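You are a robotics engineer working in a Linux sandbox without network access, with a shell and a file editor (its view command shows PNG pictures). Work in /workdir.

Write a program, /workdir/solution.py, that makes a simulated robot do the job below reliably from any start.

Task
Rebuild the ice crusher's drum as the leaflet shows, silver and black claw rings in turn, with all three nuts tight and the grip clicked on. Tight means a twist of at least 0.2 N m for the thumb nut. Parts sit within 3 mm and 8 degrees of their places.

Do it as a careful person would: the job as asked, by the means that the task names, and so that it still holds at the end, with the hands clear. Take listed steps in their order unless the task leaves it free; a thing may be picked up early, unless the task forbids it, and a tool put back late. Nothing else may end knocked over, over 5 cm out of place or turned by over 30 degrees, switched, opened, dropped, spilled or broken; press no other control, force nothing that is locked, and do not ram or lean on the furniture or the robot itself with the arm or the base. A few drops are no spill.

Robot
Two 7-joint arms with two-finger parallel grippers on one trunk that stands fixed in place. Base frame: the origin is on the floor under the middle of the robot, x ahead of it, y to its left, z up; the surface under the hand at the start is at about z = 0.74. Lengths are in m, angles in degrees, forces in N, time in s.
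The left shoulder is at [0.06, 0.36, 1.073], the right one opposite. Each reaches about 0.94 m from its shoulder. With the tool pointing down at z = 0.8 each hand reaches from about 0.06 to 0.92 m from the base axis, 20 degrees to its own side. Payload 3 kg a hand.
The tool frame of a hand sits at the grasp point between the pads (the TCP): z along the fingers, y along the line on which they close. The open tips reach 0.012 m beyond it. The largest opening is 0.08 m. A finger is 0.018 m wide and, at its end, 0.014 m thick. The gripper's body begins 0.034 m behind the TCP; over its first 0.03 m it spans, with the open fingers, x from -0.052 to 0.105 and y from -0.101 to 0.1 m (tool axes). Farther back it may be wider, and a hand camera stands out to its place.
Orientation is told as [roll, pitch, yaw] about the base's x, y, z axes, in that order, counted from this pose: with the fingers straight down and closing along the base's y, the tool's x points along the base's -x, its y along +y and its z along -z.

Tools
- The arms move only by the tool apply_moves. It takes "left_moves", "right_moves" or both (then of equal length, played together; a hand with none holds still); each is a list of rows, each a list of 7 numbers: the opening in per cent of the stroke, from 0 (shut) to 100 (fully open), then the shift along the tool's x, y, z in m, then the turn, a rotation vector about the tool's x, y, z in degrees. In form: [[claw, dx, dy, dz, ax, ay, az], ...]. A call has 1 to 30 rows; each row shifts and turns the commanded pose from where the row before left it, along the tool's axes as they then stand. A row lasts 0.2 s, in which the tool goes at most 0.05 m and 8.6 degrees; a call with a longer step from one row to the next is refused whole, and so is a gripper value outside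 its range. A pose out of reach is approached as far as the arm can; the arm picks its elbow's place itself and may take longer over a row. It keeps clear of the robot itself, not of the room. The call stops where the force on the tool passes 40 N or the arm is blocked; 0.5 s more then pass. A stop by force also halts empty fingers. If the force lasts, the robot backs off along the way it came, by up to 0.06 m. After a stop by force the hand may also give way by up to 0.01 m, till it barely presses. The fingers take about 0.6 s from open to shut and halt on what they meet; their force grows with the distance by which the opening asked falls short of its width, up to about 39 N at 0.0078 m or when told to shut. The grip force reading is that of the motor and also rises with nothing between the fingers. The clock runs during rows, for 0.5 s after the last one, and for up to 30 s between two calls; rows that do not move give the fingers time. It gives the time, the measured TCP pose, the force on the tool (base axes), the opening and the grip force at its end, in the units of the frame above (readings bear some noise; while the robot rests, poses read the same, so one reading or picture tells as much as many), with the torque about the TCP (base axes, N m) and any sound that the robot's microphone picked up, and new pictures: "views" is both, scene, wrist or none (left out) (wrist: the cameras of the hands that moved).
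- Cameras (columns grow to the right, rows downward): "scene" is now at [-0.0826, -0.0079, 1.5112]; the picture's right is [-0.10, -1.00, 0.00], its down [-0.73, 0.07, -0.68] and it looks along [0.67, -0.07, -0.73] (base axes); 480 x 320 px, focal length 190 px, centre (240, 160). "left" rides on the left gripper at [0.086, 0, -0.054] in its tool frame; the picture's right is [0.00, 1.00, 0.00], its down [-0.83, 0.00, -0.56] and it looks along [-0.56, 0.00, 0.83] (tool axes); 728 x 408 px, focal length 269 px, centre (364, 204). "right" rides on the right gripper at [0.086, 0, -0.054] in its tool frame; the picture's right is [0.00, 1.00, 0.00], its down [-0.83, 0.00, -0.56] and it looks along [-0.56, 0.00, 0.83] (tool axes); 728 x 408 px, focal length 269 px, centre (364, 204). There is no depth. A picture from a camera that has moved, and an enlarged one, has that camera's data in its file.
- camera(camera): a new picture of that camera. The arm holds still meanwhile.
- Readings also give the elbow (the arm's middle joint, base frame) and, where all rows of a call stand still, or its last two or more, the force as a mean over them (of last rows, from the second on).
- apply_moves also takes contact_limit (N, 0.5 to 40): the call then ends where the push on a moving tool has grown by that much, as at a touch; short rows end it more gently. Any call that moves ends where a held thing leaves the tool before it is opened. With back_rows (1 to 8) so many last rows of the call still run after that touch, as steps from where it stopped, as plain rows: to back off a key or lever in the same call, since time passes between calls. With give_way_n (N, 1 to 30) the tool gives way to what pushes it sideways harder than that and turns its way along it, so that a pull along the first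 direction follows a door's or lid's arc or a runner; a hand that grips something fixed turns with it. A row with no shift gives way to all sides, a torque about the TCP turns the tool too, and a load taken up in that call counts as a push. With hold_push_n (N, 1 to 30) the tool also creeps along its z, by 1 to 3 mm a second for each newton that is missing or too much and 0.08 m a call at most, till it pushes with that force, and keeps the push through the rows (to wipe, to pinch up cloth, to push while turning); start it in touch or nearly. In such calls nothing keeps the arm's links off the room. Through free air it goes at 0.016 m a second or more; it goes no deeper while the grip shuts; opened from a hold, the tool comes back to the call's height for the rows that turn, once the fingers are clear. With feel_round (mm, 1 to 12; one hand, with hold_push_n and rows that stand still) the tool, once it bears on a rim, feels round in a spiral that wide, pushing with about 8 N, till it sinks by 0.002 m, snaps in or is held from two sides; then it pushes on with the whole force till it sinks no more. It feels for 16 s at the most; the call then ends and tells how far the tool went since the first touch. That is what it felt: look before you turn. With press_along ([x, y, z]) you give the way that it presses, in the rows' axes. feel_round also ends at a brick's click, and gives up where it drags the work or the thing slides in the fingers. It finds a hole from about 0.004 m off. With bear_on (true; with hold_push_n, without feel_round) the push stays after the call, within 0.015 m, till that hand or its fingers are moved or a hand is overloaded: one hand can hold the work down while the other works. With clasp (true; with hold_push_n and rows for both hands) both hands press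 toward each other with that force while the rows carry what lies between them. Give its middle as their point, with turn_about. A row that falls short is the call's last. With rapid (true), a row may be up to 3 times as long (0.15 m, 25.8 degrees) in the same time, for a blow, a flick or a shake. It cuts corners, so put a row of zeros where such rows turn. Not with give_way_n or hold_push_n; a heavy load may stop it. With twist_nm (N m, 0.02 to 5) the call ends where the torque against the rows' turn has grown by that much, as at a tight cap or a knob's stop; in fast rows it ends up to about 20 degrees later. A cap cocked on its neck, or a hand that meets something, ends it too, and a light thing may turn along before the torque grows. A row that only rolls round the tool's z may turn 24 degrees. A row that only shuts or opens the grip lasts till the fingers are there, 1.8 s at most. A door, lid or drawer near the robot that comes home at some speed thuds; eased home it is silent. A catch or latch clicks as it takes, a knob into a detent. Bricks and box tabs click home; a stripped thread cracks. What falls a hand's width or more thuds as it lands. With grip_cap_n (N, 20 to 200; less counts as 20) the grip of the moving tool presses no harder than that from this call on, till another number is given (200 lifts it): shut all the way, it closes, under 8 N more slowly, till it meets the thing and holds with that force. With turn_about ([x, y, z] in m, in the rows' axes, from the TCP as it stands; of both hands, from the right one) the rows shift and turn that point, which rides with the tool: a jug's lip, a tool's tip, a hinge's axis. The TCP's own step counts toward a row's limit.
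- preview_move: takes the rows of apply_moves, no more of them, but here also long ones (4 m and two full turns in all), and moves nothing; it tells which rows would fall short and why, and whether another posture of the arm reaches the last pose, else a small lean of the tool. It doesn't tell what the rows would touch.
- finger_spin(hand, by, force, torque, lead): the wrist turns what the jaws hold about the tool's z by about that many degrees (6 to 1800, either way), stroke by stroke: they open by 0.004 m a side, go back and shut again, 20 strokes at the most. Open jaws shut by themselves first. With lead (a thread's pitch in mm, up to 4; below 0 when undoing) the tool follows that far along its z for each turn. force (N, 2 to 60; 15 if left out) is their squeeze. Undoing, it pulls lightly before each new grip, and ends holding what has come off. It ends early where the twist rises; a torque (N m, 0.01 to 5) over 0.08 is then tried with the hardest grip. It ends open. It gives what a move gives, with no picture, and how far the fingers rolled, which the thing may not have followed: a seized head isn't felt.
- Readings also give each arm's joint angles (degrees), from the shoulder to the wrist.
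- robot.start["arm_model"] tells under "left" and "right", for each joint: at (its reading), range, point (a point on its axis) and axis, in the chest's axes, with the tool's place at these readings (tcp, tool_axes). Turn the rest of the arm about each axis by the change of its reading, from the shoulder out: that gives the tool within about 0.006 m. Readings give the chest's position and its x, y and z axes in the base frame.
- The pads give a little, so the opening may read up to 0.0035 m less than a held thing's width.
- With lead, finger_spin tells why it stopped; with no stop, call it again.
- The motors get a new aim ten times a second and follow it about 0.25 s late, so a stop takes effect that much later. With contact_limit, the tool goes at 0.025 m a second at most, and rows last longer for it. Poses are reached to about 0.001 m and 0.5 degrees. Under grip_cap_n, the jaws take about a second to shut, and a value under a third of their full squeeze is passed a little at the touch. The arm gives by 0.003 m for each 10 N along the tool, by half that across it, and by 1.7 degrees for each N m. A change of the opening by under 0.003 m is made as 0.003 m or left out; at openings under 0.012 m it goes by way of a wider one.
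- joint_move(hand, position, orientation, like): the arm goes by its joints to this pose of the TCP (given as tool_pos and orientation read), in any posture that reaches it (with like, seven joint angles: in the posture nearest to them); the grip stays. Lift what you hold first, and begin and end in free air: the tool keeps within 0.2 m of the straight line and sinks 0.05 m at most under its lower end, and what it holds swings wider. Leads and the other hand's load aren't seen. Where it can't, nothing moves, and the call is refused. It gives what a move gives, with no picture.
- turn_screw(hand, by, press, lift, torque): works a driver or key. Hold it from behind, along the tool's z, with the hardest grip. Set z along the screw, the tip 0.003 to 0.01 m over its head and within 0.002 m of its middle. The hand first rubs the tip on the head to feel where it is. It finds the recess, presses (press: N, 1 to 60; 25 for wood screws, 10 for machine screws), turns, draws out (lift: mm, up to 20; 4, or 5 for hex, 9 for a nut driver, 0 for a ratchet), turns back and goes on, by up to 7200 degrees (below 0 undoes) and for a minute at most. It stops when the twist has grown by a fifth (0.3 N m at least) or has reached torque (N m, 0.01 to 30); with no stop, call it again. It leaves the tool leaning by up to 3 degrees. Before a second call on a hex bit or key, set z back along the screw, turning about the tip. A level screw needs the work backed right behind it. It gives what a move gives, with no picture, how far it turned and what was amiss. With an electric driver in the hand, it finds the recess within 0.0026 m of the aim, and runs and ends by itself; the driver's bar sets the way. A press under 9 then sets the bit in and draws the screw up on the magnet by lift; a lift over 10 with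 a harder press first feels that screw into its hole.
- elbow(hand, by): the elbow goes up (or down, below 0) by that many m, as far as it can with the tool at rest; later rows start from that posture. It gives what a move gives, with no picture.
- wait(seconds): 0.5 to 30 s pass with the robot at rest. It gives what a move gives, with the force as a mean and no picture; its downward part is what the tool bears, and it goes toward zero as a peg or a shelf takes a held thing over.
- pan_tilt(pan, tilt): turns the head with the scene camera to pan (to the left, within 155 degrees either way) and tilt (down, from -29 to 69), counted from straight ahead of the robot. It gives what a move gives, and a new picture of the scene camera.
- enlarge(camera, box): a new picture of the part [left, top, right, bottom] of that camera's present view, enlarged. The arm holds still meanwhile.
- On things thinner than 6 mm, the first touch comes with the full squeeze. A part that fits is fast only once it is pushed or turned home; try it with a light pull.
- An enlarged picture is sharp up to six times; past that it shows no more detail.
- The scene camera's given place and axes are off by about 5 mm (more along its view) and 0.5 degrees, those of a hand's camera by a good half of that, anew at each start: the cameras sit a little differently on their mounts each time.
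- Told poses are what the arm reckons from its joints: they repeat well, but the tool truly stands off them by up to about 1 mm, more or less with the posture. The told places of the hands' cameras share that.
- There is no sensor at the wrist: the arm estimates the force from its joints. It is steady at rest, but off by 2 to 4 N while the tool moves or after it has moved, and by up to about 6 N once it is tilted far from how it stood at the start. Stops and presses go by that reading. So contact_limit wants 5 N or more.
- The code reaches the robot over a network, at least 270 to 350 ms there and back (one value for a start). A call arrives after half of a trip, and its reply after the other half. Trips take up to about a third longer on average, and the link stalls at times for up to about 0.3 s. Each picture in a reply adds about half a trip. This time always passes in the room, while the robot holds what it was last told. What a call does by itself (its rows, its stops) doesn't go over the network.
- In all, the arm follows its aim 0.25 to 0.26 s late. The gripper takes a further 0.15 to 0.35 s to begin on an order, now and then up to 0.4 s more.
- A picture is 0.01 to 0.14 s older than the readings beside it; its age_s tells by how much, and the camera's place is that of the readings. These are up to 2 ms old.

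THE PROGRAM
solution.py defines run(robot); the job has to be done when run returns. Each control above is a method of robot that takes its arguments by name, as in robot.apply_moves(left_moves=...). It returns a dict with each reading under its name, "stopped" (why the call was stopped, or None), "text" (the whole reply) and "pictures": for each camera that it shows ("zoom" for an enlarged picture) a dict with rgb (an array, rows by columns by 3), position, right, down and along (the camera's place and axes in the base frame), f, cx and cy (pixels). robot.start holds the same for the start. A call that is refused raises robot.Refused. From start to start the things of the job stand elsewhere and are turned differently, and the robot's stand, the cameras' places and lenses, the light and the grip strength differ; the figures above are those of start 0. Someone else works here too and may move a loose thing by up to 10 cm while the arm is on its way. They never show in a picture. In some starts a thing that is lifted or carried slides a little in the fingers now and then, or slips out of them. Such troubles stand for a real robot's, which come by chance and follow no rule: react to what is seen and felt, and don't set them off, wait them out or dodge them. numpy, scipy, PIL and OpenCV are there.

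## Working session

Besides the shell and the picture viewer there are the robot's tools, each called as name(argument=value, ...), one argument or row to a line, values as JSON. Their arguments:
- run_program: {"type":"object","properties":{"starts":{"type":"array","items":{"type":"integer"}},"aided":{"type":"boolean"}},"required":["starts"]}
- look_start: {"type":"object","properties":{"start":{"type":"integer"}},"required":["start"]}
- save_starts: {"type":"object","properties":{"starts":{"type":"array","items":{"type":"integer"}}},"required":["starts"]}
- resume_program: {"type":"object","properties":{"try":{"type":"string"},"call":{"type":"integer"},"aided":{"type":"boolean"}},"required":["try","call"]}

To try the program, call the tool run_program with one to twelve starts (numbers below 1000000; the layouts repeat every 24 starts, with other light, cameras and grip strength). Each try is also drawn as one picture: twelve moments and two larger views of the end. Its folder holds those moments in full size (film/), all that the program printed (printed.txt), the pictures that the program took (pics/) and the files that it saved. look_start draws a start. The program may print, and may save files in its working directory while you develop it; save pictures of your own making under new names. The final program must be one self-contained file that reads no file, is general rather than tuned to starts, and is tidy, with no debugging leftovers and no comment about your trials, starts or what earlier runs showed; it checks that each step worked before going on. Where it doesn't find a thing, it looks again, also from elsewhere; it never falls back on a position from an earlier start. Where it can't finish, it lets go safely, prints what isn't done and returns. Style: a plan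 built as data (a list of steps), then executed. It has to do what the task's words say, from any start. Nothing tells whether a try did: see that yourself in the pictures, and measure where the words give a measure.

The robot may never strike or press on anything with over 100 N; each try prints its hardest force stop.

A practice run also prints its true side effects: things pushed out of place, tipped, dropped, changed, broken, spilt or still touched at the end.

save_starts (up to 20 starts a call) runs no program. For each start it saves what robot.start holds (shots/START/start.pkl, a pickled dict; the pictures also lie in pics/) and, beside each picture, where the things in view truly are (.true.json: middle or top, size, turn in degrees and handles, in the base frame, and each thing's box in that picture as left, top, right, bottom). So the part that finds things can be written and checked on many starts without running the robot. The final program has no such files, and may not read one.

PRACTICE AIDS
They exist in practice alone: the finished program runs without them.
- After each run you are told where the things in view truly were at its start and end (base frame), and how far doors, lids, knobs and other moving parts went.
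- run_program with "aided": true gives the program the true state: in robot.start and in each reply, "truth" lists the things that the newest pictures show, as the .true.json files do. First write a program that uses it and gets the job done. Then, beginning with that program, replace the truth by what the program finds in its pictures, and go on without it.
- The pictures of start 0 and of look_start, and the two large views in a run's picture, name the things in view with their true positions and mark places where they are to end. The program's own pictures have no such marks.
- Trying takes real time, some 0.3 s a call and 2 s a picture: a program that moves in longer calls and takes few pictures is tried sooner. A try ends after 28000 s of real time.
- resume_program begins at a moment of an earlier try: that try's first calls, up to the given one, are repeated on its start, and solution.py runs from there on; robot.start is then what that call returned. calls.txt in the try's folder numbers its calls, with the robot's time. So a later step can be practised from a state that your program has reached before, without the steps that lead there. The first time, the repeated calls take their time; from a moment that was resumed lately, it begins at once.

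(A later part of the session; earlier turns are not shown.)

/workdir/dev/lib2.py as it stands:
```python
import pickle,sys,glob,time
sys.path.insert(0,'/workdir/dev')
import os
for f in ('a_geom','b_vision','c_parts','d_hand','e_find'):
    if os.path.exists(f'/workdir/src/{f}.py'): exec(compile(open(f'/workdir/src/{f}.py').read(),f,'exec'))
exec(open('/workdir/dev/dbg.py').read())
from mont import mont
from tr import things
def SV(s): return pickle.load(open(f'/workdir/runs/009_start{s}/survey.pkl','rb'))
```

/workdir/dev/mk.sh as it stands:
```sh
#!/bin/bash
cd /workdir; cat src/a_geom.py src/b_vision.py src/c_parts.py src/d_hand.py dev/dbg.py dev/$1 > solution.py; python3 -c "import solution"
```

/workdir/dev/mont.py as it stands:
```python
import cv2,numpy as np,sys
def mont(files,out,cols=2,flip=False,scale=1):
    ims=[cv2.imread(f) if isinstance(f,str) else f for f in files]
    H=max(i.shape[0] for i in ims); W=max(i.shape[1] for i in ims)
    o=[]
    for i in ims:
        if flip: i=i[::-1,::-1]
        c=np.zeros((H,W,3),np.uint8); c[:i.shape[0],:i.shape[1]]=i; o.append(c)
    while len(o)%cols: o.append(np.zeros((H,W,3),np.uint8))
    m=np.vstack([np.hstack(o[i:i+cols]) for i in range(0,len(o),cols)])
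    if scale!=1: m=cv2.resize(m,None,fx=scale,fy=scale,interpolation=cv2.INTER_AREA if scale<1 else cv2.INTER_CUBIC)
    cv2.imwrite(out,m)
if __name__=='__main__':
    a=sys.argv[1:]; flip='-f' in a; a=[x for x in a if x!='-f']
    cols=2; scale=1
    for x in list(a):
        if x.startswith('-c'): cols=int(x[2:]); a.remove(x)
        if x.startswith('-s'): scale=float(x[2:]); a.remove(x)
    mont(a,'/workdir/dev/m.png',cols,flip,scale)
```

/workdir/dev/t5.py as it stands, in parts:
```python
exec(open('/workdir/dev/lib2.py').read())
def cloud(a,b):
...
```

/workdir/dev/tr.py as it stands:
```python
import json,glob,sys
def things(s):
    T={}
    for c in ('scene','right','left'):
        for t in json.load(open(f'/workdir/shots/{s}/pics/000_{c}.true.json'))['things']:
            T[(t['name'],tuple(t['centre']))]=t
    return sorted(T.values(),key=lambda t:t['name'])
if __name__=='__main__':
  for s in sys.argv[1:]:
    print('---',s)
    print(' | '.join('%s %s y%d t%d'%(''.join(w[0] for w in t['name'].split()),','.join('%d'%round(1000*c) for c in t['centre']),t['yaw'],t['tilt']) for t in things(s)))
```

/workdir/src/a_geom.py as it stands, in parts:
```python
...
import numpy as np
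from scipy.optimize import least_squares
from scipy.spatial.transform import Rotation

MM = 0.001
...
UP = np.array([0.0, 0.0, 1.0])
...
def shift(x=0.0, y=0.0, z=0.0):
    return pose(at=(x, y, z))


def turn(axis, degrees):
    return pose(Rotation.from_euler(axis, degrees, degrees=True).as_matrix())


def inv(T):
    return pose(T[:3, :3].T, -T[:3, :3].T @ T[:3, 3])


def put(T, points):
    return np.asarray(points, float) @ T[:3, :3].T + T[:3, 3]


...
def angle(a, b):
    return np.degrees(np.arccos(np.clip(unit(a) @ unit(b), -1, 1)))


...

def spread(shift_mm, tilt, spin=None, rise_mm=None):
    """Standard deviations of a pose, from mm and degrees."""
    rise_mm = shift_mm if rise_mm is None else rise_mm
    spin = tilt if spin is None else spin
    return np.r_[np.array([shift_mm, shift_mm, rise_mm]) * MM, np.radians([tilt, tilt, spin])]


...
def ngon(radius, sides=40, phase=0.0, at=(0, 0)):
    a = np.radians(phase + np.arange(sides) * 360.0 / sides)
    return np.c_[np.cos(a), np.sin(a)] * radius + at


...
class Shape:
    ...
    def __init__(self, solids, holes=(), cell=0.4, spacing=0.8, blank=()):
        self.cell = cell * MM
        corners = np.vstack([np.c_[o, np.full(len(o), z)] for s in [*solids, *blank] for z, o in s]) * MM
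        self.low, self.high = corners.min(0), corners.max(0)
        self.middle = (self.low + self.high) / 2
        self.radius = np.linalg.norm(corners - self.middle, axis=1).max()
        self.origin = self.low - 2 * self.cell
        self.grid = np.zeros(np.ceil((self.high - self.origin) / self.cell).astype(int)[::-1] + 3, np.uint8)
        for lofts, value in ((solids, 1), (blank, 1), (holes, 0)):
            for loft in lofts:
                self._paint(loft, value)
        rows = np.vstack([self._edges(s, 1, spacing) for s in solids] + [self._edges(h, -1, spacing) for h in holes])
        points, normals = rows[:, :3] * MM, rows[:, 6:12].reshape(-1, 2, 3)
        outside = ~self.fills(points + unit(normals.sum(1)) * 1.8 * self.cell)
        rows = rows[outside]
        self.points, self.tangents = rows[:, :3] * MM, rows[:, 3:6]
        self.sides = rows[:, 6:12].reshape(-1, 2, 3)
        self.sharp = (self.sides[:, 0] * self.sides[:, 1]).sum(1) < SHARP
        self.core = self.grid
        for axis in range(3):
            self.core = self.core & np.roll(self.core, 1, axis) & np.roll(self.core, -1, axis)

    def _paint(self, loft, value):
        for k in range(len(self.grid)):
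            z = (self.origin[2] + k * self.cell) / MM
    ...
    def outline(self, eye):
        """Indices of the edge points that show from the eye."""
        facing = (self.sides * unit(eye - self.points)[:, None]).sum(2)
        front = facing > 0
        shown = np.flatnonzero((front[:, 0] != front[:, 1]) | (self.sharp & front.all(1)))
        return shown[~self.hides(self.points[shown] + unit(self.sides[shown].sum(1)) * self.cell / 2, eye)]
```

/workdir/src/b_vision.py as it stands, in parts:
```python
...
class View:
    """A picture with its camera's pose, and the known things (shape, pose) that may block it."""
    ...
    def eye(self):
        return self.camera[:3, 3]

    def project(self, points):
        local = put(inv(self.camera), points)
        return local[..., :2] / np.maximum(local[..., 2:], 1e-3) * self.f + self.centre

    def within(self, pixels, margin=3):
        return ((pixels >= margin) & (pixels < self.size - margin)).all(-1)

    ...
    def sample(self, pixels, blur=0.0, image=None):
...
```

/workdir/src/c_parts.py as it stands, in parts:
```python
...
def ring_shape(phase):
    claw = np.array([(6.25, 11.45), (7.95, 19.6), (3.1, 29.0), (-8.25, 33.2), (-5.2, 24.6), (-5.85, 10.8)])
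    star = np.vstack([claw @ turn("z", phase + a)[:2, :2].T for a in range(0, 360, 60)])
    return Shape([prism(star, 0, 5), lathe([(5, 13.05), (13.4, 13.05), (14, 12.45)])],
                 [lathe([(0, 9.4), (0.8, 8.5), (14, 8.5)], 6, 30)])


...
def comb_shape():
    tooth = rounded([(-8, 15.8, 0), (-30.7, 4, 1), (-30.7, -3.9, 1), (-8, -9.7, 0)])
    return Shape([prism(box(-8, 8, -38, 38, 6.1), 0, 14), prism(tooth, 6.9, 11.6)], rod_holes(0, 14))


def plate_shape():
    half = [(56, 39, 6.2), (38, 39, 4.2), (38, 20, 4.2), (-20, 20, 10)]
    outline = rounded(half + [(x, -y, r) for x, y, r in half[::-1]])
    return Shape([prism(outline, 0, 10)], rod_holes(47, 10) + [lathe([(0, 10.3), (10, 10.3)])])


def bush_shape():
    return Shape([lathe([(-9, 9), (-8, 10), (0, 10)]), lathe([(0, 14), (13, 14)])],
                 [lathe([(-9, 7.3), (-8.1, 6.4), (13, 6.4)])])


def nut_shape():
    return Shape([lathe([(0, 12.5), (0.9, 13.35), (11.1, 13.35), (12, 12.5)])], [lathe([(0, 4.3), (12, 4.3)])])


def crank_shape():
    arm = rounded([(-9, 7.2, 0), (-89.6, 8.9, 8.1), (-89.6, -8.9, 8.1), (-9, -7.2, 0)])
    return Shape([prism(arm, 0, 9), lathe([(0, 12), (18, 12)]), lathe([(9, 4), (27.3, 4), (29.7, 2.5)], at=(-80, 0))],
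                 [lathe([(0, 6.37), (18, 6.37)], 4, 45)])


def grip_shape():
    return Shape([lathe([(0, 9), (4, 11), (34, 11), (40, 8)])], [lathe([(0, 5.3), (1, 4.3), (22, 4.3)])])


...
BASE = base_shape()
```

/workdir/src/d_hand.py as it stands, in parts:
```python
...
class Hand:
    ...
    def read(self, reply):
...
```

View /workdir/dev/m.png

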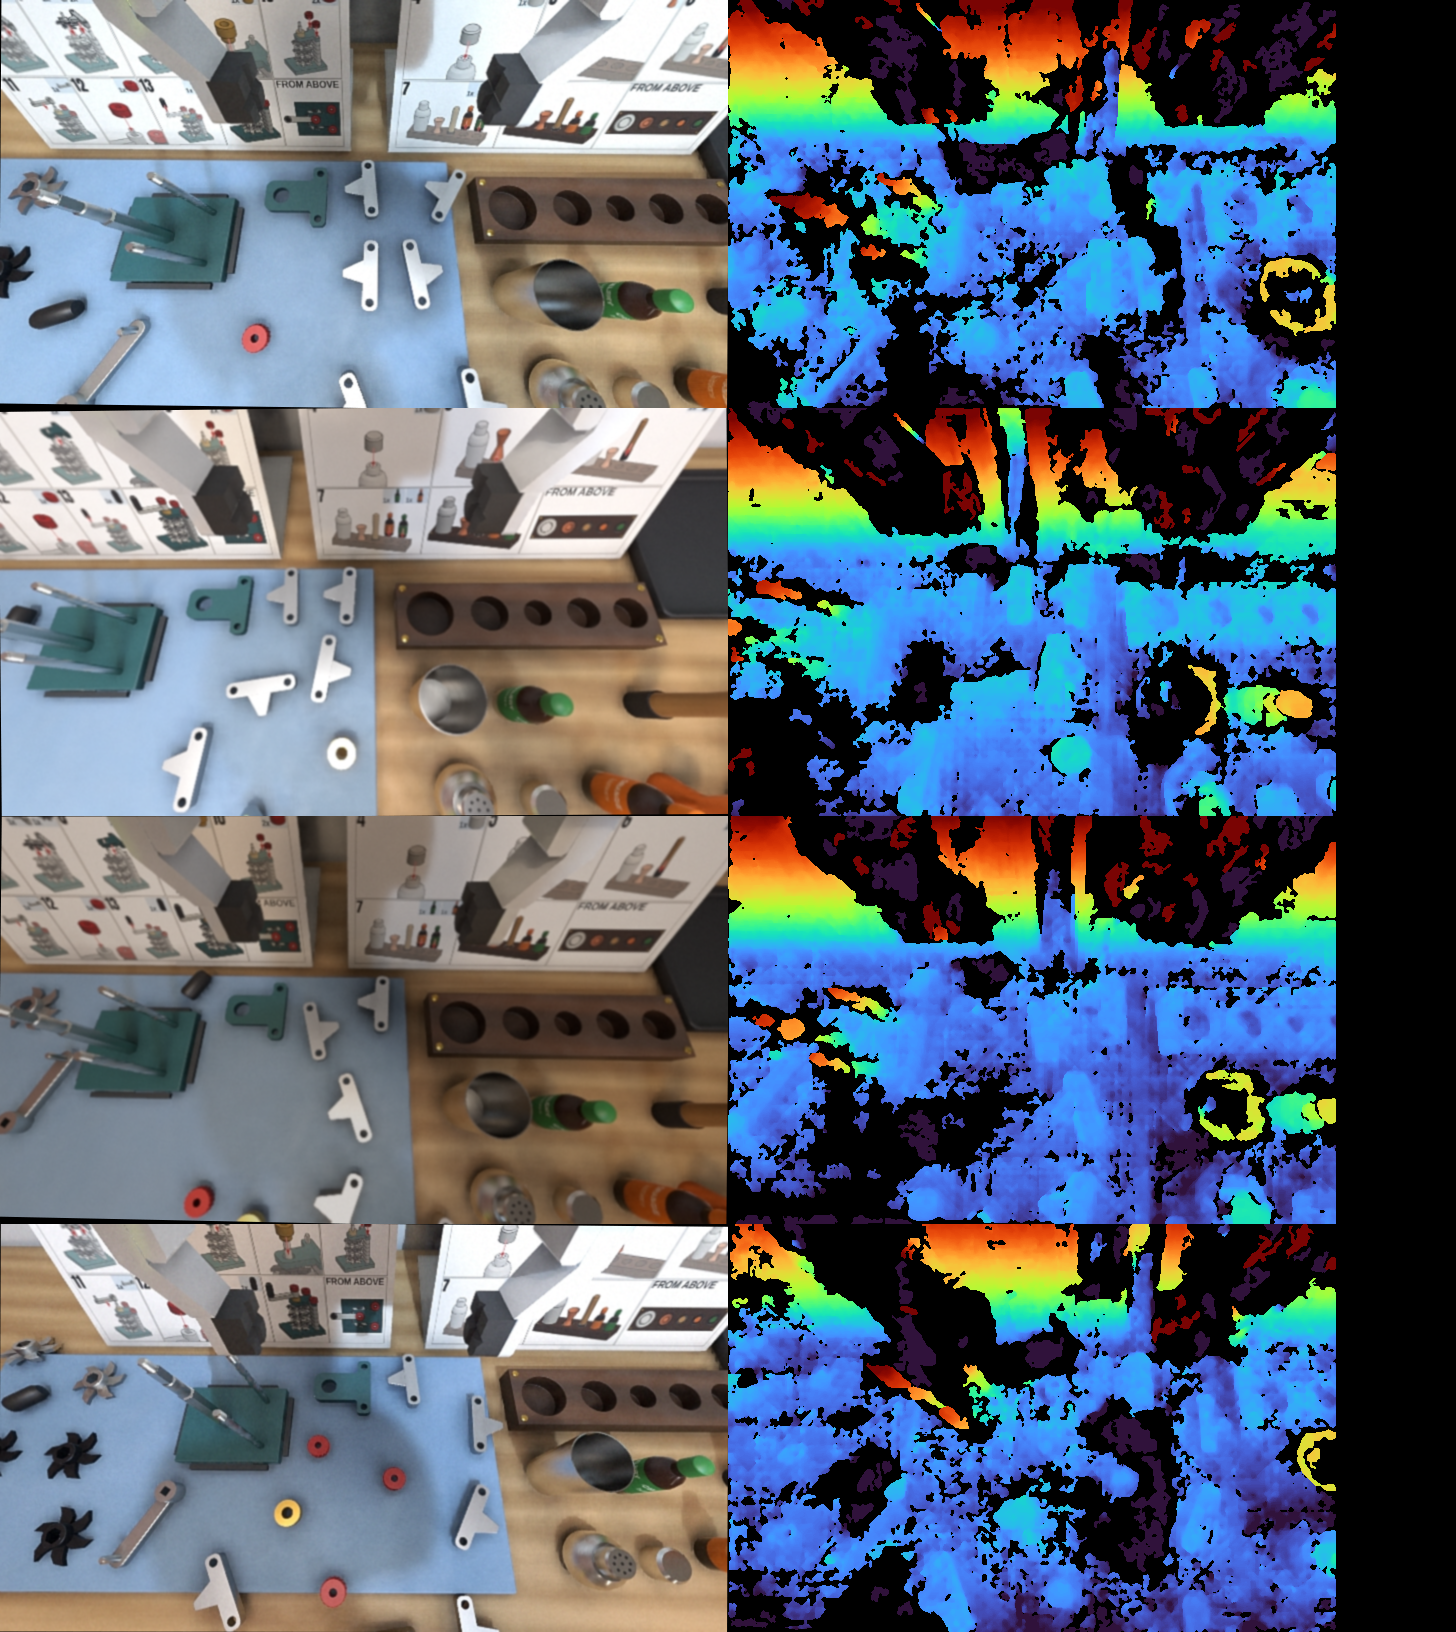

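```bash
cd /workdir && python3 dev/tr.py 0 1 5 6 && python3 - <<'E'
import json
t=json.load(open('/workdir/shots/1/pics/000_scene.true.json'))
print([k for k in t]); print(t['things'][0]); print(sorted(x['name'] for x in t['things']))
import pickle
s=pickle.load(open('/workdir/shots/1/start.pkl','rb')); print(s.keys()); print(s['arm_model']['right'])
E
```

```text
--- 0
bcr 668,155,759 y-73 t0 | bcr 529,167,759 y13 t0 | bcr 693,297,759 y17 t0 | bb 474,-76,751 y-75 t180 | cp 531,-250,759 y-66 t0 | cp 540,-383,759 y97 t0 | cp 668,-259,759 y-92 t0 | cp 672,-332,759 y99 t0 | cp 772,-259,759 y-86 t0 | cp 770,-358,759 y-120 t0 | ca 574,0,767 y149 t0 | scr 562,310,757 y13 t19 | scr 815,288,759 y-88 t4 | scr 770,155,759 y-22 t0 | tn 602,-149,758 y123 t0 | tp 763,-179,757 y-90 t0
--- 1
bcr 718,205,759 y-73 t0 | bcr 606,172,759 y116 t0 | bcr 718,305,759 y-5 t0 | bb 668,-120,763 y37 t0 | cp 612,-209,759 y-87 t0 | cp 594,-324,760 y-35 t21 | cp 718,-209,759 y-92 t0 | cp 507,-166,747 y2 t0 | cp 822,-209,759 y-86 t0 | cp 719,-299,759 y55 t0 | ca 633,42,767 y114 t0 | scr 616,305,759 y-90 t0 | scr 832,313,759 y79 t0 | scr 818,170,759 y-18 t0 | tn 526,-8,746 y113 t0 | tp 813,-129,757 y-90 t0
--- 5
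bcr 668,255,759 y-73 t0 | bcr 578,237,759 y178 t0 | bcr 668,355,759 y-5 t0 | bb 488,-150,751 y49 t0 | cp 562,-159,759 y-87 t0 | cp 530,-233,759 y56 t0 | cp 677,-247,759 y-92 t0 | cp 490,-59,747 y12 t0 | cp 772,-159,759 y-86 t0 | cp 774,-231,759 y-93 t0 | ca 523,153,767 y-166 t0 | scr 508,395,756 y-160 t18 | scr 770,355,759 y-56 t0 | scr 770,255,759 y-22 t0 | tn 526,61,758 y18 t0 | tp 763,-79,757 y-90 t0
--- 6
bcr 668,155,759 y-73 t0 | bcr 527,138,759 y-7 t0 | bcr 668,255,759 y-5 t0 | bb 553,-210,763 y-175 t0 | cp 529,-261,759 y-93 t0 | cp 564,-331,759 y-94 t0 | cp 668,-259,759 y-92 t0 | cp 668,-331,759 y-88 t0 | cp 772,-259,759 y-86 t0 | cp 776,-363,759 y168 t0 | ca 727,64,767 y-177 t0 | scr 554,258,759 y-74 t0 | scr 764,284,759 y-20 t0 | scr 770,155,759 y-22 t0 | tn 511,-50,753 y-110 t44 | tp 763,-179,757 y-90 t0
['time_s', 'things']
{'name': 'silver claw ring', 'centre': [0.616, 0.305, 0.759], 'size': [0.066, 0.065, 0.014], 'yaw': -90.0, 'tilt': 0, 'foot_top_z': [0.752, 0.766], 'box': [167, 159, 183, 170]}
['black claw ring', 'black claw ring', 'black claw ring', 'brass bush', 'comb piece', 'comb piece', 'comb piece', 'comb piece', 'comb piece', 'comb piece', 'crank arm', 'silver claw ring', 'silver claw ring', 'silver claw ring', 'thumb nut', 'top plate']
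dict_keys(['stopped', 'text', 'time_s', 'left_tool_pos', 'left_orientation', 'left_ft_force', 'left_torque', 'left_grip_width', 'left_finger_force', 'left_joint angles', 'left_elbow', 'right_tool_pos', 'right_orientation', 'right_ft_force', 'right_torque', 'right_grip_width', 'right_finger_force', 'right_joint angles', 'right_elbow', 'chest position', 'chest axes', 'head pan, tilt', 'pictures', 'arm_model'])
{'at': [21.81, -4.54, 4.92, 131.98, 0.5, 52.56, 26.4], 'range': [[-164.0, 164.0], [-99.0, 99.0], [-164.0, 164.0], [6.0, 174.0], [-164.0, 164.0], [-33.0, 179.0], [-209.0, 119.0]], 'point': [[0.06, -0.36, 0.0], [0.06, -0.36, 0.0], [0.0368, -0.3693, 0.315], [0.1102, -0.3323, 0.3215], [0.4278, -0.1737, 0.1535], [0.4278, -0.1737, 0.1535], [0.5066, -0.1346, 0.0465]], 'axis': [[0.0, 0.0, 1.0], [-0.3715, 0.9284, 0.0], [-0.0735, -0.0294, 0.9969], [-0.4496, 0.8932, -0.0068], [0.7109, 0.3532, -0.6081], [-0.4449, 0.8956, 0.0001], [-0.0003, 0.0, -1.0]], 'slides': [False, False, False, False, False, False, False], 'tcp': [0.5066, -0.1346, -0.0535], 'tool_axes': [[-1.0, -0.0002, 0.0003], [-0.0002, 1.0, 0.0], [-0.0003, 0.0, -1.0]]}
```

```bash
cd /workdir && cat > src/e_find.py <<'E'


# ---------------------------------------------------------------- finding parts

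TABLE, MAT = 0.740, 0.012
CELL, LEVEL, BINS = 1.25 * MM, 4 * MM, 8


def resting(shape, T, ground=0.0):
    """T lowered or raised till the shape touches the ground."""
    return shift(z=ground - put(T, shape.points)[:, 2].min()) @ T


def stencil(shape, T, count=48):
    """The edges that show from straight above, as cells, levels and direction bins."""
    index = shape.outline(put(inv(T), T[:3, 3] + (0.01, 0.013, 10.0)))
    points, tangents = put(T, shape.points[index]), shape.tangents[index] @ T[:3, :3].T
    keep = np.flatnonzero((np.abs(tangents[:, 2]) < 0.8) & (points[:, 2] < 45 * MM))
    keep = keep[np.linspace(0, len(keep) - 1, count).astype(int)]
    return points[keep], np.arctan2(tangents[keep, 1], tangents[keep, 0])


class Sheet:
    """A view's edge directions, laid out on level planes above the table."""

    def __init__(self, view, low, high):
        self.view, self.low, self.rim = view, np.array(low), int(0.1 / CELL)
        axes = [np.arange(a, b, CELL) for a, b in zip(low, high)]
        self.spots = np.stack(np.meshgrid(*axes, indexing="ij"), -1)
        self.planes = {}

    def plane(self, level):
        if level not in self.planes:
            height = np.full((*self.spots.shape[:2], 1), TABLE + MAT / 2 + level * LEVEL)
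            pixels = self.view.project(np.concatenate([self.spots, height], -1))
            image = self.view.sample(pixels, 0.7)
            dx, dy = (cv2.Sobel(image, cv2.CV_32F, *order, scale=1 / 8) for order in ((0, 1), (1, 0)))
            power = cv2.GaussianBlur((dx * dx + dy * dy).sum(2), (0, 0), 1.0)
            field = np.dstack([(dy * dy - dx * dx).sum(2), -2 * (dx * dy).sum(2)]) / (power + 12)[..., None]
            field = cv2.GaussianBlur(field, (0, 0), 0.7) * self.view.within(pixels)[..., None]
            turns = np.arange(BINS) * 2 * np.pi / BINS
            self.planes[level] = [np.pad((100 * field @ np.float32([np.cos(a), np.sin(a)])).astype(np.int16), self.rim)
                                  for a in turns]
        return self.planes[level]

    def matches(self, shape, lies, most, apart_mm=20):
        """The best (score, pose) for the shape in any of the lies, each a pose and the spins to try."""
        rows, columns = self.spots.shape[:2]
        best, which, poses = np.zeros((rows, columns), np.int16), np.zeros((rows, columns), np.int16), []
        for lie, spins in lies:
            lie = resting(shape, shift(*-put(lie, shape.middle)) @ lie)
            points, directions = stencil(shape, lie)
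            planes = [self.plane(level) for level in np.rint(points[:, 2] / LEVEL).astype(int)]
            for spin in spins:
                cells = np.rint(put(turn("z", spin), points)[:, :2] / CELL).astype(int) + self.rim
                bins = np.rint((directions + np.radians(spin)) / np.pi * BINS).astype(int) % BINS
                total = np.zeros_like(best)
                for plane, (i, j), k in zip(planes, cells, bins):
                    total += plane[k][i:i + rows, j:j + columns]
                which[total > best] = len(poses)
                np.maximum(best, total, out=best)
                poses.append(turn("z", spin) @ lie)
        found = []
        for _ in range(most):
            i, j = np.unravel_index(best.argmax(), best.shape)
            found.append((best[i, j] / 100 / len(points), shift(*self.spots[i, j], TABLE + MAT / 2) @ poses[which[i, j]]))
            cv2.circle(best, (int(j), int(i)), int(apart_mm * MM / CELL), 0, -1)
        return found
E
cat > dev/t6.py <<'E'
exec(open('/workdir/dev/lib2.py').read())
I=np.eye(4); ar=np.arange
K={'ring':(ring_shape(0),[(I,ar(0,60,5))],8),'comb':(comb_shape(),[(I,ar(0,360,4))],8),'plate':(plate_shape(),[(I,ar(0,360,4))],3),
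'nut':(nut_shape(),[(I,[0])],5),'bush':(bush_shape(),[(I,[0]),(turn('x',180),[0])],4),'crank':(crank_shape(),[(I,ar(0,360,3))],3),'grip':(grip_shape(),[(turn('x',90),ar(0,360,8))],3),'base':(BASE,[(I,ar(0,360,3))],2)}
s=sys.argv[1]; d=SV(s); out=[]
for k in sys.argv[2:]:
    v=View(d[k]); t=time.time(); c=v.eye
    sh=Sheet(v,(c[0]-0.12,c[1]-0.26),(c[0]+0.27,c[1]+0.26))
    im=v.rgb[:,:,::-1].copy(); tx=[]
    for n,(shape,lies,most) in K.items():
        m=sh.matches(shape,lies,most); print(k,n,np.array([x[0] for x in m]))
        for sc,T in m:
            if sc>0.35:
                for p in v.project(put(T,shape.points[shape.outline(put(inv(T),v.eye))][::3])): cv2.circle(im,tuple(np.round(p*16).astype(int)),8,(0,255,0),-1,cv2.LINE_AA,4)
                tx.append((v.size-v.project(put(T,shape.middle)),'%s%d'%(n[:2],sc*100)))
    im=im[::-1,::-1].copy()
    for i,(p,t_) in enumerate(tx): cv2.putText(im,t_,(int(p[0])-10,int(p[1])+(i%3-1)*10),0,0.4,(0,0,255),1,cv2.LINE_AA)
    out.append(im); print(time.time()-t)
mont(out,'dev/m.png',2)
E
python3 dev/t6.py 0 lw1 rw1 lw2 rw2 lz1 rz1
```

```text
lw1 ring [0.56 0.47 0.31 0.25 0.25 0.23 0.23 0.23]
lw1 comb [0.54 0.49 0.47 0.46 0.44 0.44 0.44 0.42]
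lw1 plate [0.29 0.28 0.28]
lw1 nut [0.7  0.53 0.4  0.4  0.37]
lw1 bush [0.49 0.46 0.45 0.41]
lw1 crank [0.54 0.52 0.51]
lw1 grip [0.57 0.51 0.49]
lw1 base [0.5  0.46]
0.7407348155975342
rw1 ring [0.26 0.24 0.23 0.23 0.22 0.22 0.22 0.22]
rw1 comb [0.74 0.72 0.71 0.64 0.59 0.53 0.46 0.44]
rw1 plate [0.38 0.37 0.36]
rw1 nut [0.9  0.84 0.8  0.74 0.61]
rw1 bush [0.76 0.72 0.69 0.65]
rw1 crank [0.62 0.5  0.49]
rw1 grip [0.5  0.5  0.48]
rw1 base [0.42 0.41]
0.6648955345153809
lw2 ring [0.54 0.53 0.53 0.52 0.29 0.25 0.25 0.24]
lw2 comb [0.55 0.49 0.48 0.47 0.46 0.45 0.45 0.45]
lw2 plate [0.32 0.31 0.31]
lw2 nut [0.53 0.52 0.45 0.44 0.42]
lw2 bush [0.48 0.48 0.47 0.47]
lw2 crank [0.6  0.51 0.5 ]
lw2 grip [0.65 0.52 0.51]
lw2 base [0.59 0.5 ]
0.7379541397094727
rw2 ring [0.27 0.26 0.25 0.25 0.24 0.24 0.24 0.23]
rw2 comb [0.81 0.8  0.69 0.66 0.65 0.6  0.53 0.52]
rw2 plate [0.49 0.39 0.39]
rw2 nut [0.96 0.44 0.41 0.4  0.37]
rw2 bush [0.74 0.53 0.51 0.47]
rw2 crank [0.63 0.55 0.53]
rw2 grip [0.62 0.56 0.53]
rw2 base [0.76 0.53]
0.744135856628418
lz1 ring [0.58 0.58 0.55 0.54 0.28 0.27 0.27 0.25]
lz1 comb [0.49 0.49 0.49 0.49 0.48 0.48 0.47 0.45]
lz1 plate [0.32 0.32 0.31]
lz1 nut [0.55 0.54 0.54 0.54 0.42]
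lz1 bush [0.56 0.49 0.49 0.46]
lz1 crank [0.61 0.6  0.58]
lz1 grip [0.6  0.53 0.51]
lz1 base [0.59 0.5 ]
0.7508392333984375
rz1 ring [0.26 0.26 0.25 0.25 0.25 0.24 0.24 0.24]
rz1 comb [0.82 0.79 0.71 0.67 0.61 0.6  0.58 0.57]
rz1 plate [0.46 0.4  0.39]
rz1 nut [0.95 0.41 0.4  0.4  0.39]
rz1 bush [0.72 0.52 0.47 0.46]
rz1 crank [0.61 0.6  0.6 ]
rz1 grip [0.62 0.57 0.53]
rz1 base [0.68 0.57]
0.8142459392547607
```

View /workdir/dev/m.png

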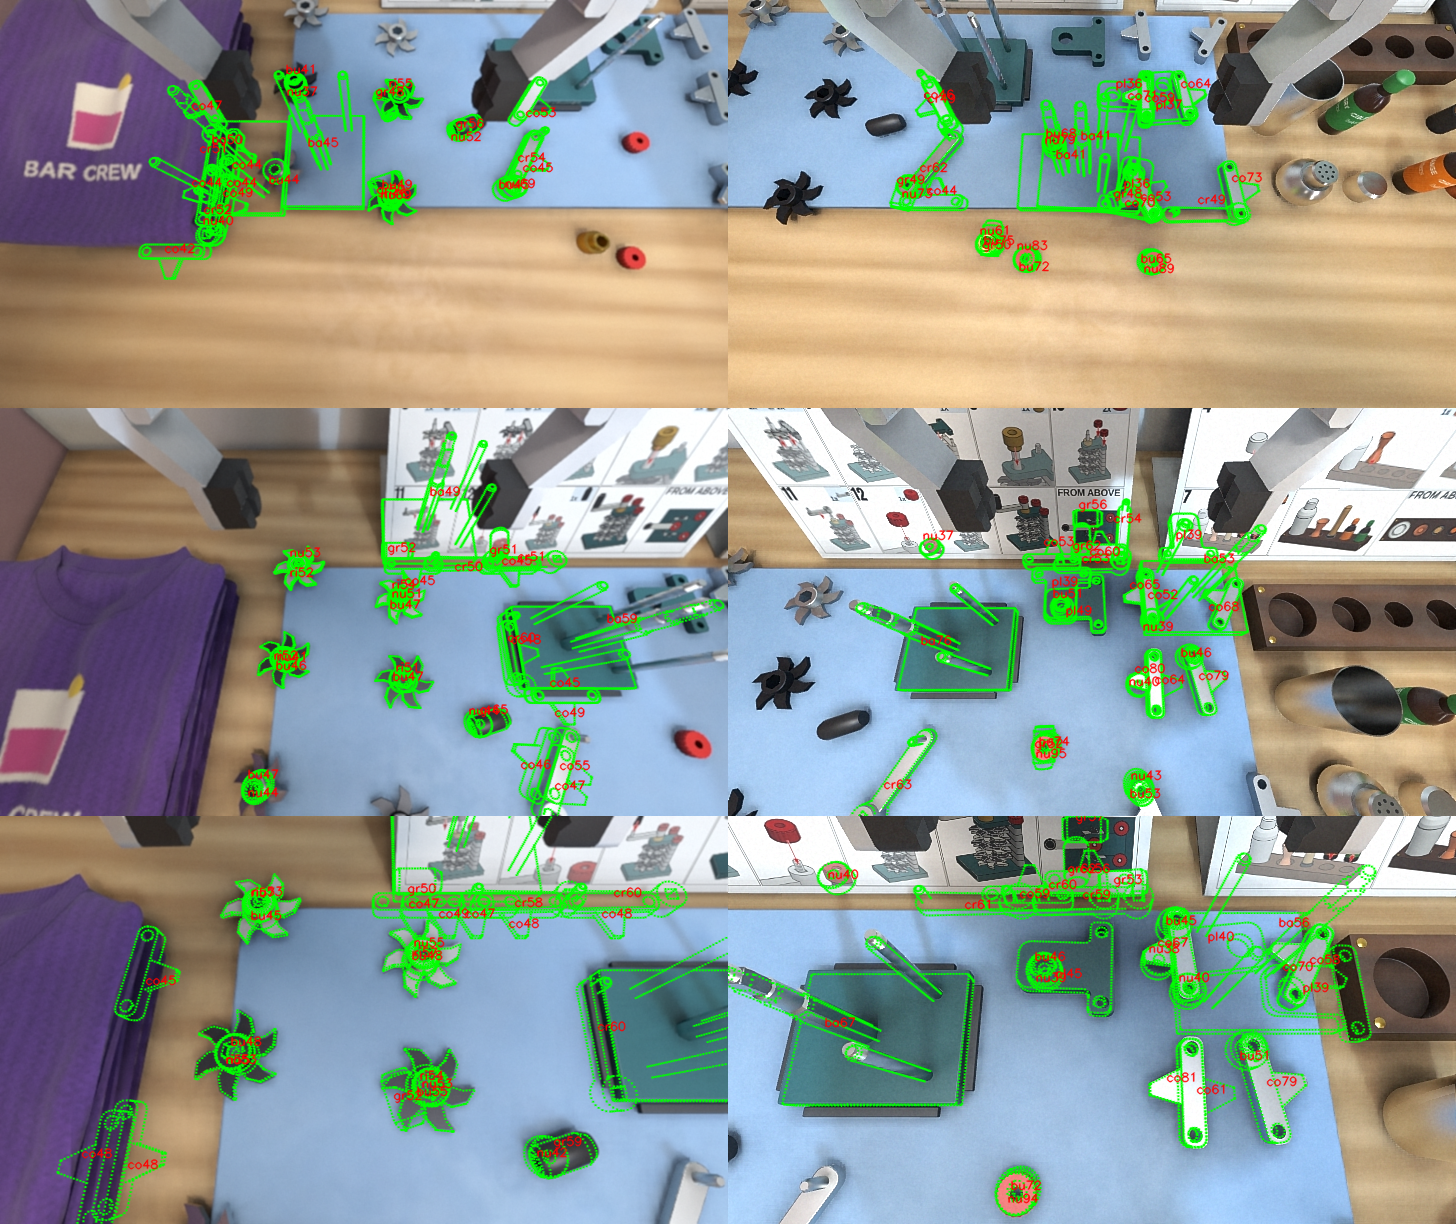

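```bash
cd /workdir && cat > dev/t7.py <<'E'
exec(open('/workdir/dev/lib2.py').read())
import collections
S={'black claw ring':ring_shape(0),'silver claw ring':ring_shape(30),'comb piece':comb_shape(),'top plate':plate_shape(),'thumb nut':nut_shape(),'brass bush':bush_shape(),'crank arm':crank_shape()}
P={'black claw ring':ngon(0.017,6,5)@np.eye(2,3)+(0,0,0.005),'comb piece':[[0,y,0.014] for y in(-.018,0,.018)],'top plate':[[0.025,0,.01],[0.045,0,.01],[0.02,.012,.01]],'thumb nut':ngon(0.009,6)@np.eye(2,3)+(0,0,.012),'brass bush':ngon(0.010,6)@np.eye(2,3)+(0,0,.013),'crank arm':[[-x,0,.009] for x in(.03,.045,.06)]}
P['silver claw ring']=P['black claw ring']@turn('z',30)[:3,:3].T
st=collections.defaultdict(list)
for s in range(12):
    d=SV(s)
    for k in ('lw1','rw1','lw2','rw2'):
        v=View(d[k]); rgb=v.rgb.astype(np.float32)
        f=rgb.reshape(-1,3); blue=f[(f[:,2]>1.15*f[:,0])&(f[:,2]>f[:,1])&(f[:,1]>f[:,0]*1.05)&(f[:,1]>50)]; mat=np.median(blue,0)
        st['mat'].append(mat)
        for x,y in ((0.42,0.1),(0.42,-0.1),(0.4,.2),(0.4,-.2)):
            px=v.project(np.array([[x,y,0.74]]))
            if v.within(px).all(): st['wood'].append(v.sample(px,image=rgb)[0]/mat)
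        for t in things(s):
            if t['tilt']>3: continue
            sh=S[t['name']]; R=turn('z',t['yaw']); T=shift(*(np.array(t['centre'])-put(R,sh.middle)))@R
            pts=put(T,P[t['name']]); px=v.project(pts)
            if v.within(px).all() and angle(v.eye-pts[0],UP)<38 and px[:,1].max()<270: st[t['name']].append(np.median(v.sample(px,image=rgb),0)/mat)
im=np.full((700,1400,3),255,np.uint8); cols={'wood':(0,120,200),'black claw ring':(0,0,0),'silver claw ring':(200,0,200),'comb piece':(160,160,160),'top plate':(130,130,0),'thumb nut':(0,0,255),'brass bush':(0,220,220),'crank arm':(255,100,0)}
for n,a in st.items():
    a=np.array(a); print(n,len(a))
    if n=='mat': print(np.percentile(a,[0,50,100],axis=0)); print(np.percentile(a[:,[0,2]]/a[:,1:2],[0,50,100],axis=0)); continue
    F=np.c_[np.log2(a[:,0]/a[:,1]),np.log2(a[:,2]/a[:,1]),np.log2(a[:,1])]
    print('  r/g',np.percentile(F[:,0],[0,5,50,95,100]),'b/g',np.percentile(F[:,1],[0,5,50,95,100]),'g',np.percentile(F[:,2],[0,5,50,95,100]))
E
python3 dev/t7.py
```

```text
mat 48
[[107. 125. 137.]
 [142. 168. 194.]
 [173. 198. 233.]]
[[0.78 1.1 ]
 [0.86 1.17]
 [0.92 1.24]]
wood 96
  r/g [0.29 0.38 0.51 0.57 0.6 ] b/g [-0.78 -0.72 -0.63 -0.57 -0.54] g [-0.04  0.    0.21  0.34  0.45]
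black claw ring 39
  r/g [0.03 0.06 0.18 0.31 0.36] b/g [-0.47 -0.23 -0.09 -0.02  0.02] g [-2.07 -1.97 -1.24 -0.64 -0.4 ]
crank arm 17
  r/g [0.16 0.19 0.25 0.38 0.39] b/g [-0.33 -0.3  -0.25 -0.2  -0.19] g [-0.18 -0.11  0.17  0.62  0.65]
comb piece 77
  r/g [0.1  0.16 0.21 0.27 0.35] b/g [-0.28 -0.25 -0.2  -0.14 -0.09] g [-0.33 -0.2   0.16  0.63  0.83]
silver claw ring 30
  r/g [0.1  0.13 0.24 0.41 0.44] b/g [-0.48 -0.32 -0.21 -0.1  -0.06] g [-1.02 -0.77 -0.43  0.15  0.44]
thumb nut 16
  r/g [1.14 1.17 1.71 1.86 1.9 ] b/g [-0.38 -0.34 -0.27 -0.2  -0.19] g [-1.54 -1.48 -1.06 -0.53 -0.5 ]
top plate 12
  r/g [-0.49 -0.49 -0.35 -0.22 -0.2 ] b/g [-0.2  -0.2  -0.14 -0.05 -0.05] g [-1.17 -1.15 -0.75 -0.5  -0.43]
brass bush 12
  r/g [0.21 0.25 0.51 0.63 0.69] b/g [-1.36 -1.35 -1.19 -0.5  -0.23] g [-0.55 -0.53  0.27  0.67  0.76]
```

```bash
cd /workdir && python3 - <<'E'
s=open('src/a_geom.py').read()
s=s.replace("from scipy.optimize import least_squares\n","from scipy.spatial import cKDTree\n")
s=s.replace("""            self.core = self.core & np.roll(self.core, 1, axis) & np.roll(self.core, -1, axis)
""","""            self.core = self.core & np.roll(self.core, 1, axis) & np.roll(self.core, -1, axis)
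        stride = max(1, round(2.0 / cell))
        self.bulk = np.argwhere(self.core[::stride, ::stride, ::stride])[:, ::-1] * stride * self.cell + self.origin
""")
s=s.replace("""def spread(shift_mm""","""def scattered(points, count):
    \"\"\"Indices of so many points, spread as far apart as can be.\"\"\"
    chosen, distance = [], np.linalg.norm(points - points.mean(0), axis=1)
    for _ in range(count):
        chosen.append(distance.argmax())
        distance = np.minimum(distance, np.linalg.norm(points - points[chosen[-1]], axis=1))
    return np.array(chosen)


def spread(shift_mm""")
open('src/a_geom.py','w').write(s)
E
cat > src/e_find.py <<'E'


# ---------------------------------------------------------------- finding parts

TABLE, MAT = 0.740, 0.012
CELL, LEVEL, BINS = 1.25 * MM, 4 * MM, 8
LEVEL_POSE, UPSIDE_DOWN, ON_SIDE = np.eye(4), turn("x", 180), turn("x", 90)


def tilts(degrees, directions):
    return [turn("z", a) @ turn("x", d) @ turn("z", -a) for d in degrees for a in directions]


class Kind:
    """A sort of part. lies lists how it may rest, the likelier ways first; tint bounds its colour against the
    mat's, as log2 of red to green, blue to green, and green; period is its symmetry about its own axis."""

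    def __init__(self, name, shape, count, period, tint, lies):
        self.name, self.shape, self.count, self.period, self.lies = name, shape, count, period, lies
        self.tint = np.array(tint).T
        self.stencils = {}

    def stencil(self, stage):
        """For each lie: its pose, edge points seen from above with their directions, inner points and spins."""
        if stage not in self.stencils:
            self.stencils[stage] = [self._stencil(lie) for lie in self.lies[stage]]
        return self.stencils[stage]

    def _stencil(self, lie):
        shape = self.shape
        T = shift(*-put(lie, shape.middle)) @ lie
        T = shift(z=-put(T, shape.points)[:, 2].min()) @ T
        index = shape.outline(put(inv(T), (0.01, 0.013, 10.0)))
        points, tangents = put(T, shape.points[index]), shape.tangents[index] @ T[:3, :3].T
        keep = (np.abs(tangents[:, 2]) < 0.8) & (points[:, 2] < 45 * MM)
        points, directions = points[keep], np.arctan2(tangents[keep, 1], tangents[keep, 0])
        reach = np.linalg.norm(points[:, :2], axis=1).max()
        chosen = scattered(np.c_[points / reach, np.cos(2 * directions), np.sin(2 * directions)], 48)
        inner = put(T, shape.bulk)
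        inner = inner[inner[:, 2] < 25 * MM]
        period = self.period if abs(lie[2, 2]) > 0.999 else 360
        spins = np.linspace(0, period, int(np.ceil(np.radians(period) * reach / (2.6 * MM))), endpoint=False)
        return T, points[chosen], directions[chosen], inner[np.linspace(0, len(inner) - 1, 14).astype(int)[1:-1]], spins


ROUND, EIGHT_WAYS, FOUR_WAYS = 1e-3, range(0, 360, 45), range(0, 360, 90)
METAL, TEAL = [(-0.1, 0.6), (-0.6, 0.2), (-1.3, 2)], [(-1.2, -0.1), (-0.4, 0.1), (-3, -0.2)]
SILVER, BLACK = ring_shape(30), ring_shape(0)
STAND = Kind("base", BASE, 1, 360, TEAL, [[LEVEL_POSE], [], []])
PLATE = Kind("top plate", plate_shape(), 1, 360, TEAL, [[LEVEL_POSE], tilts([14], EIGHT_WAYS), []])
CRANK = Kind("crank", crank_shape(), 1, 360, METAL,
             [[LEVEL_POSE], tilts([10], (90, 270)) + tilts([22], (0, 180)), tilts([90], (0, 180))])
COMB = Kind("comb", comb_shape(), 6, 360, METAL,
            [[LEVEL_POSE], tilts([18], EIGHT_WAYS), [UPSIDE_DOWN, turn("y", 90)]])
RING = Kind("ring", BLACK, 6, 60, [(-0.3, 0.9), (-0.9, 0.5), (-6, 2)],
            [[LEVEL_POSE], tilts([18], (0, 30)), [UPSIDE_DOWN] + tilts([158], (0, 30))])
NUT = Kind("nut", nut_shape(), 3, ROUND, [(0.8, 5), (-1, 0.5), (-4, 1)],
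           [[LEVEL_POSE], tilts([25, 45, 65], [0]), [ON_SIDE]])
BUSH = Kind("bush", bush_shape(), 1, ROUND, [(0, 1.3), (-3, -0.15), (-2.5, 2)],
            [[LEVEL_POSE, UPSIDE_DOWN], tilts([25, 45, 135, 155], [0]), tilts([70, 90], [0])])
GRIP = Kind("grip", grip_shape(), 1, ROUND, [(-0.4, 0.7), (-0.7, 0.4), (-7, -0.6)],
            [[ON_SIDE], tilts([68, 112], [0]), [LEVEL_POSE, UPSIDE_DOWN]])
KINDS = [STAND, PLATE, CRANK, COMB, RING, NUT, GRIP, BUSH]


class Sheet:
    """A view's edge directions and colours, laid out on level planes above the table."""

    def __init__(self, view, low, high):
        self.view, self.rim = view, int(0.1 / CELL)
        axes = [np.arange(a, b, CELL) for a, b in zip(low, high)]
        self.spots = np.stack(np.meshgrid(*axes, indexing="ij"), -1)
        self.planes, self.tints = {}, {}
        rgb = view.rgb.astype(np.float32) + 2
        red, green, blue = rgb.transpose(2, 0, 1)
        bluish = rgb[(blue > 1.15 * red) & (blue > green) & (green > 1.05 * red) & (green > 50)]
        tones = np.log2(rgb / np.median(bluish if len(bluish) > 2000 else rgb.reshape(-1, 3), axis=0))
        self.colours = (tones[..., [0, 2, 1]] - tones[..., 1:2] * [1, 1, 0]).astype(np.float32)

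    def pixels(self, level):
        height = np.full((*self.spots.shape[:2], 1), TABLE + MAT / 2 + level * LEVEL)
        return self.view.project(np.concatenate([self.spots, height], -1))

    def edges(self, level):
        if level not in self.planes:
            pixels = self.pixels(level)
            image = self.view.sample(pixels, 0.7)
            dx, dy = (cv2.Sobel(image, cv2.CV_32F, *order, scale=1 / 8) for order in ((0, 1), (1, 0)))
            power = cv2.GaussianBlur((dx * dx + dy * dy).sum(2), (0, 0), 1.0)
            field = np.dstack([(dy * dy - dx * dx).sum(2), -2 * (dx * dy).sum(2)]) / (power + 12)[..., None]
            field = cv2.GaussianBlur(field, (0, 0), 0.7) * self.view.within(pixels)[..., None]
            self.planes[level] = [np.pad((100 * field @ np.float32([np.cos(a), np.sin(a)])).astype(np.int16), self.rim)
                                  for a in np.arange(BINS) * 2 * np.pi / BINS]
        return self.planes[level]

    def tinted(self, kind):
        if kind not in self.tints:
            colours = self.view.sample(self.pixels(2), image=self.colours)
            fits = ((colours > kind.tint[0]) & (colours < kind.tint[1])).all(2)
            self.tints[kind] = np.pad(200 * (fits.astype(np.int16) - 1), self.rim)
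        return self.tints[kind]

    def matches(self, kind, stage, most):
        """The best places, as (score, pose), for this kind in the lies of one stage."""
        rows, columns = self.spots.shape[:2]
        best, which, poses = np.zeros((rows, columns), np.int16), np.zeros((rows, columns), np.int16), []
        for lie, points, directions, inner, spins in kind.stencil(stage):
            planes = [self.edges(level) for level in np.rint(points[:, 2] / LEVEL).astype(int)]
            for spin in spins:
                spun = turn("z", spin)
                cells = np.rint(put(spun, np.vstack([points, inner]))[:, :2] / CELL).astype(int) + self.rim
                bins = np.rint((directions + np.radians(spin)) / np.pi * BINS).astype(int) % BINS
                layers = [plane[k] for plane, k in zip(planes, bins)] + [self.tinted(kind)] * len(inner)
                total = np.zeros_like(best)
                for layer, (i, j) in zip(layers, cells):
                    total += layer[i:i + rows, j:j + columns]
                which[total > best] = len(poses)
                np.maximum(best, total, out=best)
                poses.append(spun @ lie)
        found = []
        while len(found) < most and best.max() > 700:
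            i, j = np.unravel_index(best.argmax(), best.shape)
            found.append((best[i, j] / 4800, shift(*self.spots[i, j], TABLE + MAT / 2) @ poses[which[i, j]]))
            cv2.circle(best, (int(j), int(i)), int(12 * MM / CELL), 0, -1)
        return found
E
cat > dev/t6.py <<'E'
exec(open('/workdir/dev/lib2.py').read())
s=sys.argv[1]; d=SV(s); out=[]
for k in sys.argv[2:]:
    v=View(d[k]); t=time.time(); c=v.eye
    sh=Sheet(v,(c[0]-0.14,c[1]-0.3),(c[0]+0.29,c[1]+0.3))
    im=v.rgb[:,:,::-1].copy(); tx=[]; line=k
    for K in KINDS:
        m=sh.matches(K,0,K.count+2); line+=' | %s %s'%(K.name,' '.join('%d'%(100*x[0]) for x in m)); shape=K.shape
        for sc,T in m:
            if sc>0.3:
                for p in v.project(put(T,shape.points[shape.outline(put(inv(T),v.eye))][::3])): cv2.circle(im,tuple(np.round(p*16).astype(int)),8,(0,255,0),-1,cv2.LINE_AA,4)
                tx.append((v.size-v.project(put(T,shape.middle)),'%s%d'%(K.name[:2],sc*100)))
    im=im[::-1,::-1].copy()
    for i,(p,t_) in enumerate(tx): cv2.putText(im,t_,(int(p[0])-10,int(p[1])+(i%3-1)*10),0,0.4,(0,0,255),1,cv2.LINE_AA)
    out.append(im); print(line,'%.1f'%(time.time()-t))
mont(out,'dev/m.png',2)
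E
python3 dev/t6.py 1 lw1 rw1 lw2 rw2
```

```text
lw1 | base  | top plate  | crank 45 40 39 | comb 33 33 31 30 29 28 28 28 | ring 50 48 28 26 25 23 22 21 | nut 79 18 | grip 43 43 39 | bush 36 24 23 1.0
rw1 | base  | top plate 15 | crank 54 38 37 | comb 68 65 45 44 37 36 36 36 | ring 25 23 23 23 22 21 20 20 | nut 81 74 32 | grip 38 32 32 | bush 79 42 34 1.0
lw2 | base 46 43 38 | top plate 28 27 27 | crank 42 41 41 | comb 39 39 37 36 33 33 32 31 | ring 60 46 45 40 40 38 29 29 | nut  | grip 46 39 37 | bush 40 37 34 1.1
rw2 | base 65 39 35 | top plate 56 28 27 | crank 65 49 46 | comb 77 66 64 63 51 48 47 43 | ring 27 27 25 24 24 24 24 23 | nut 18 | grip 47 41 40 | bush 84 36 35 1.0
```

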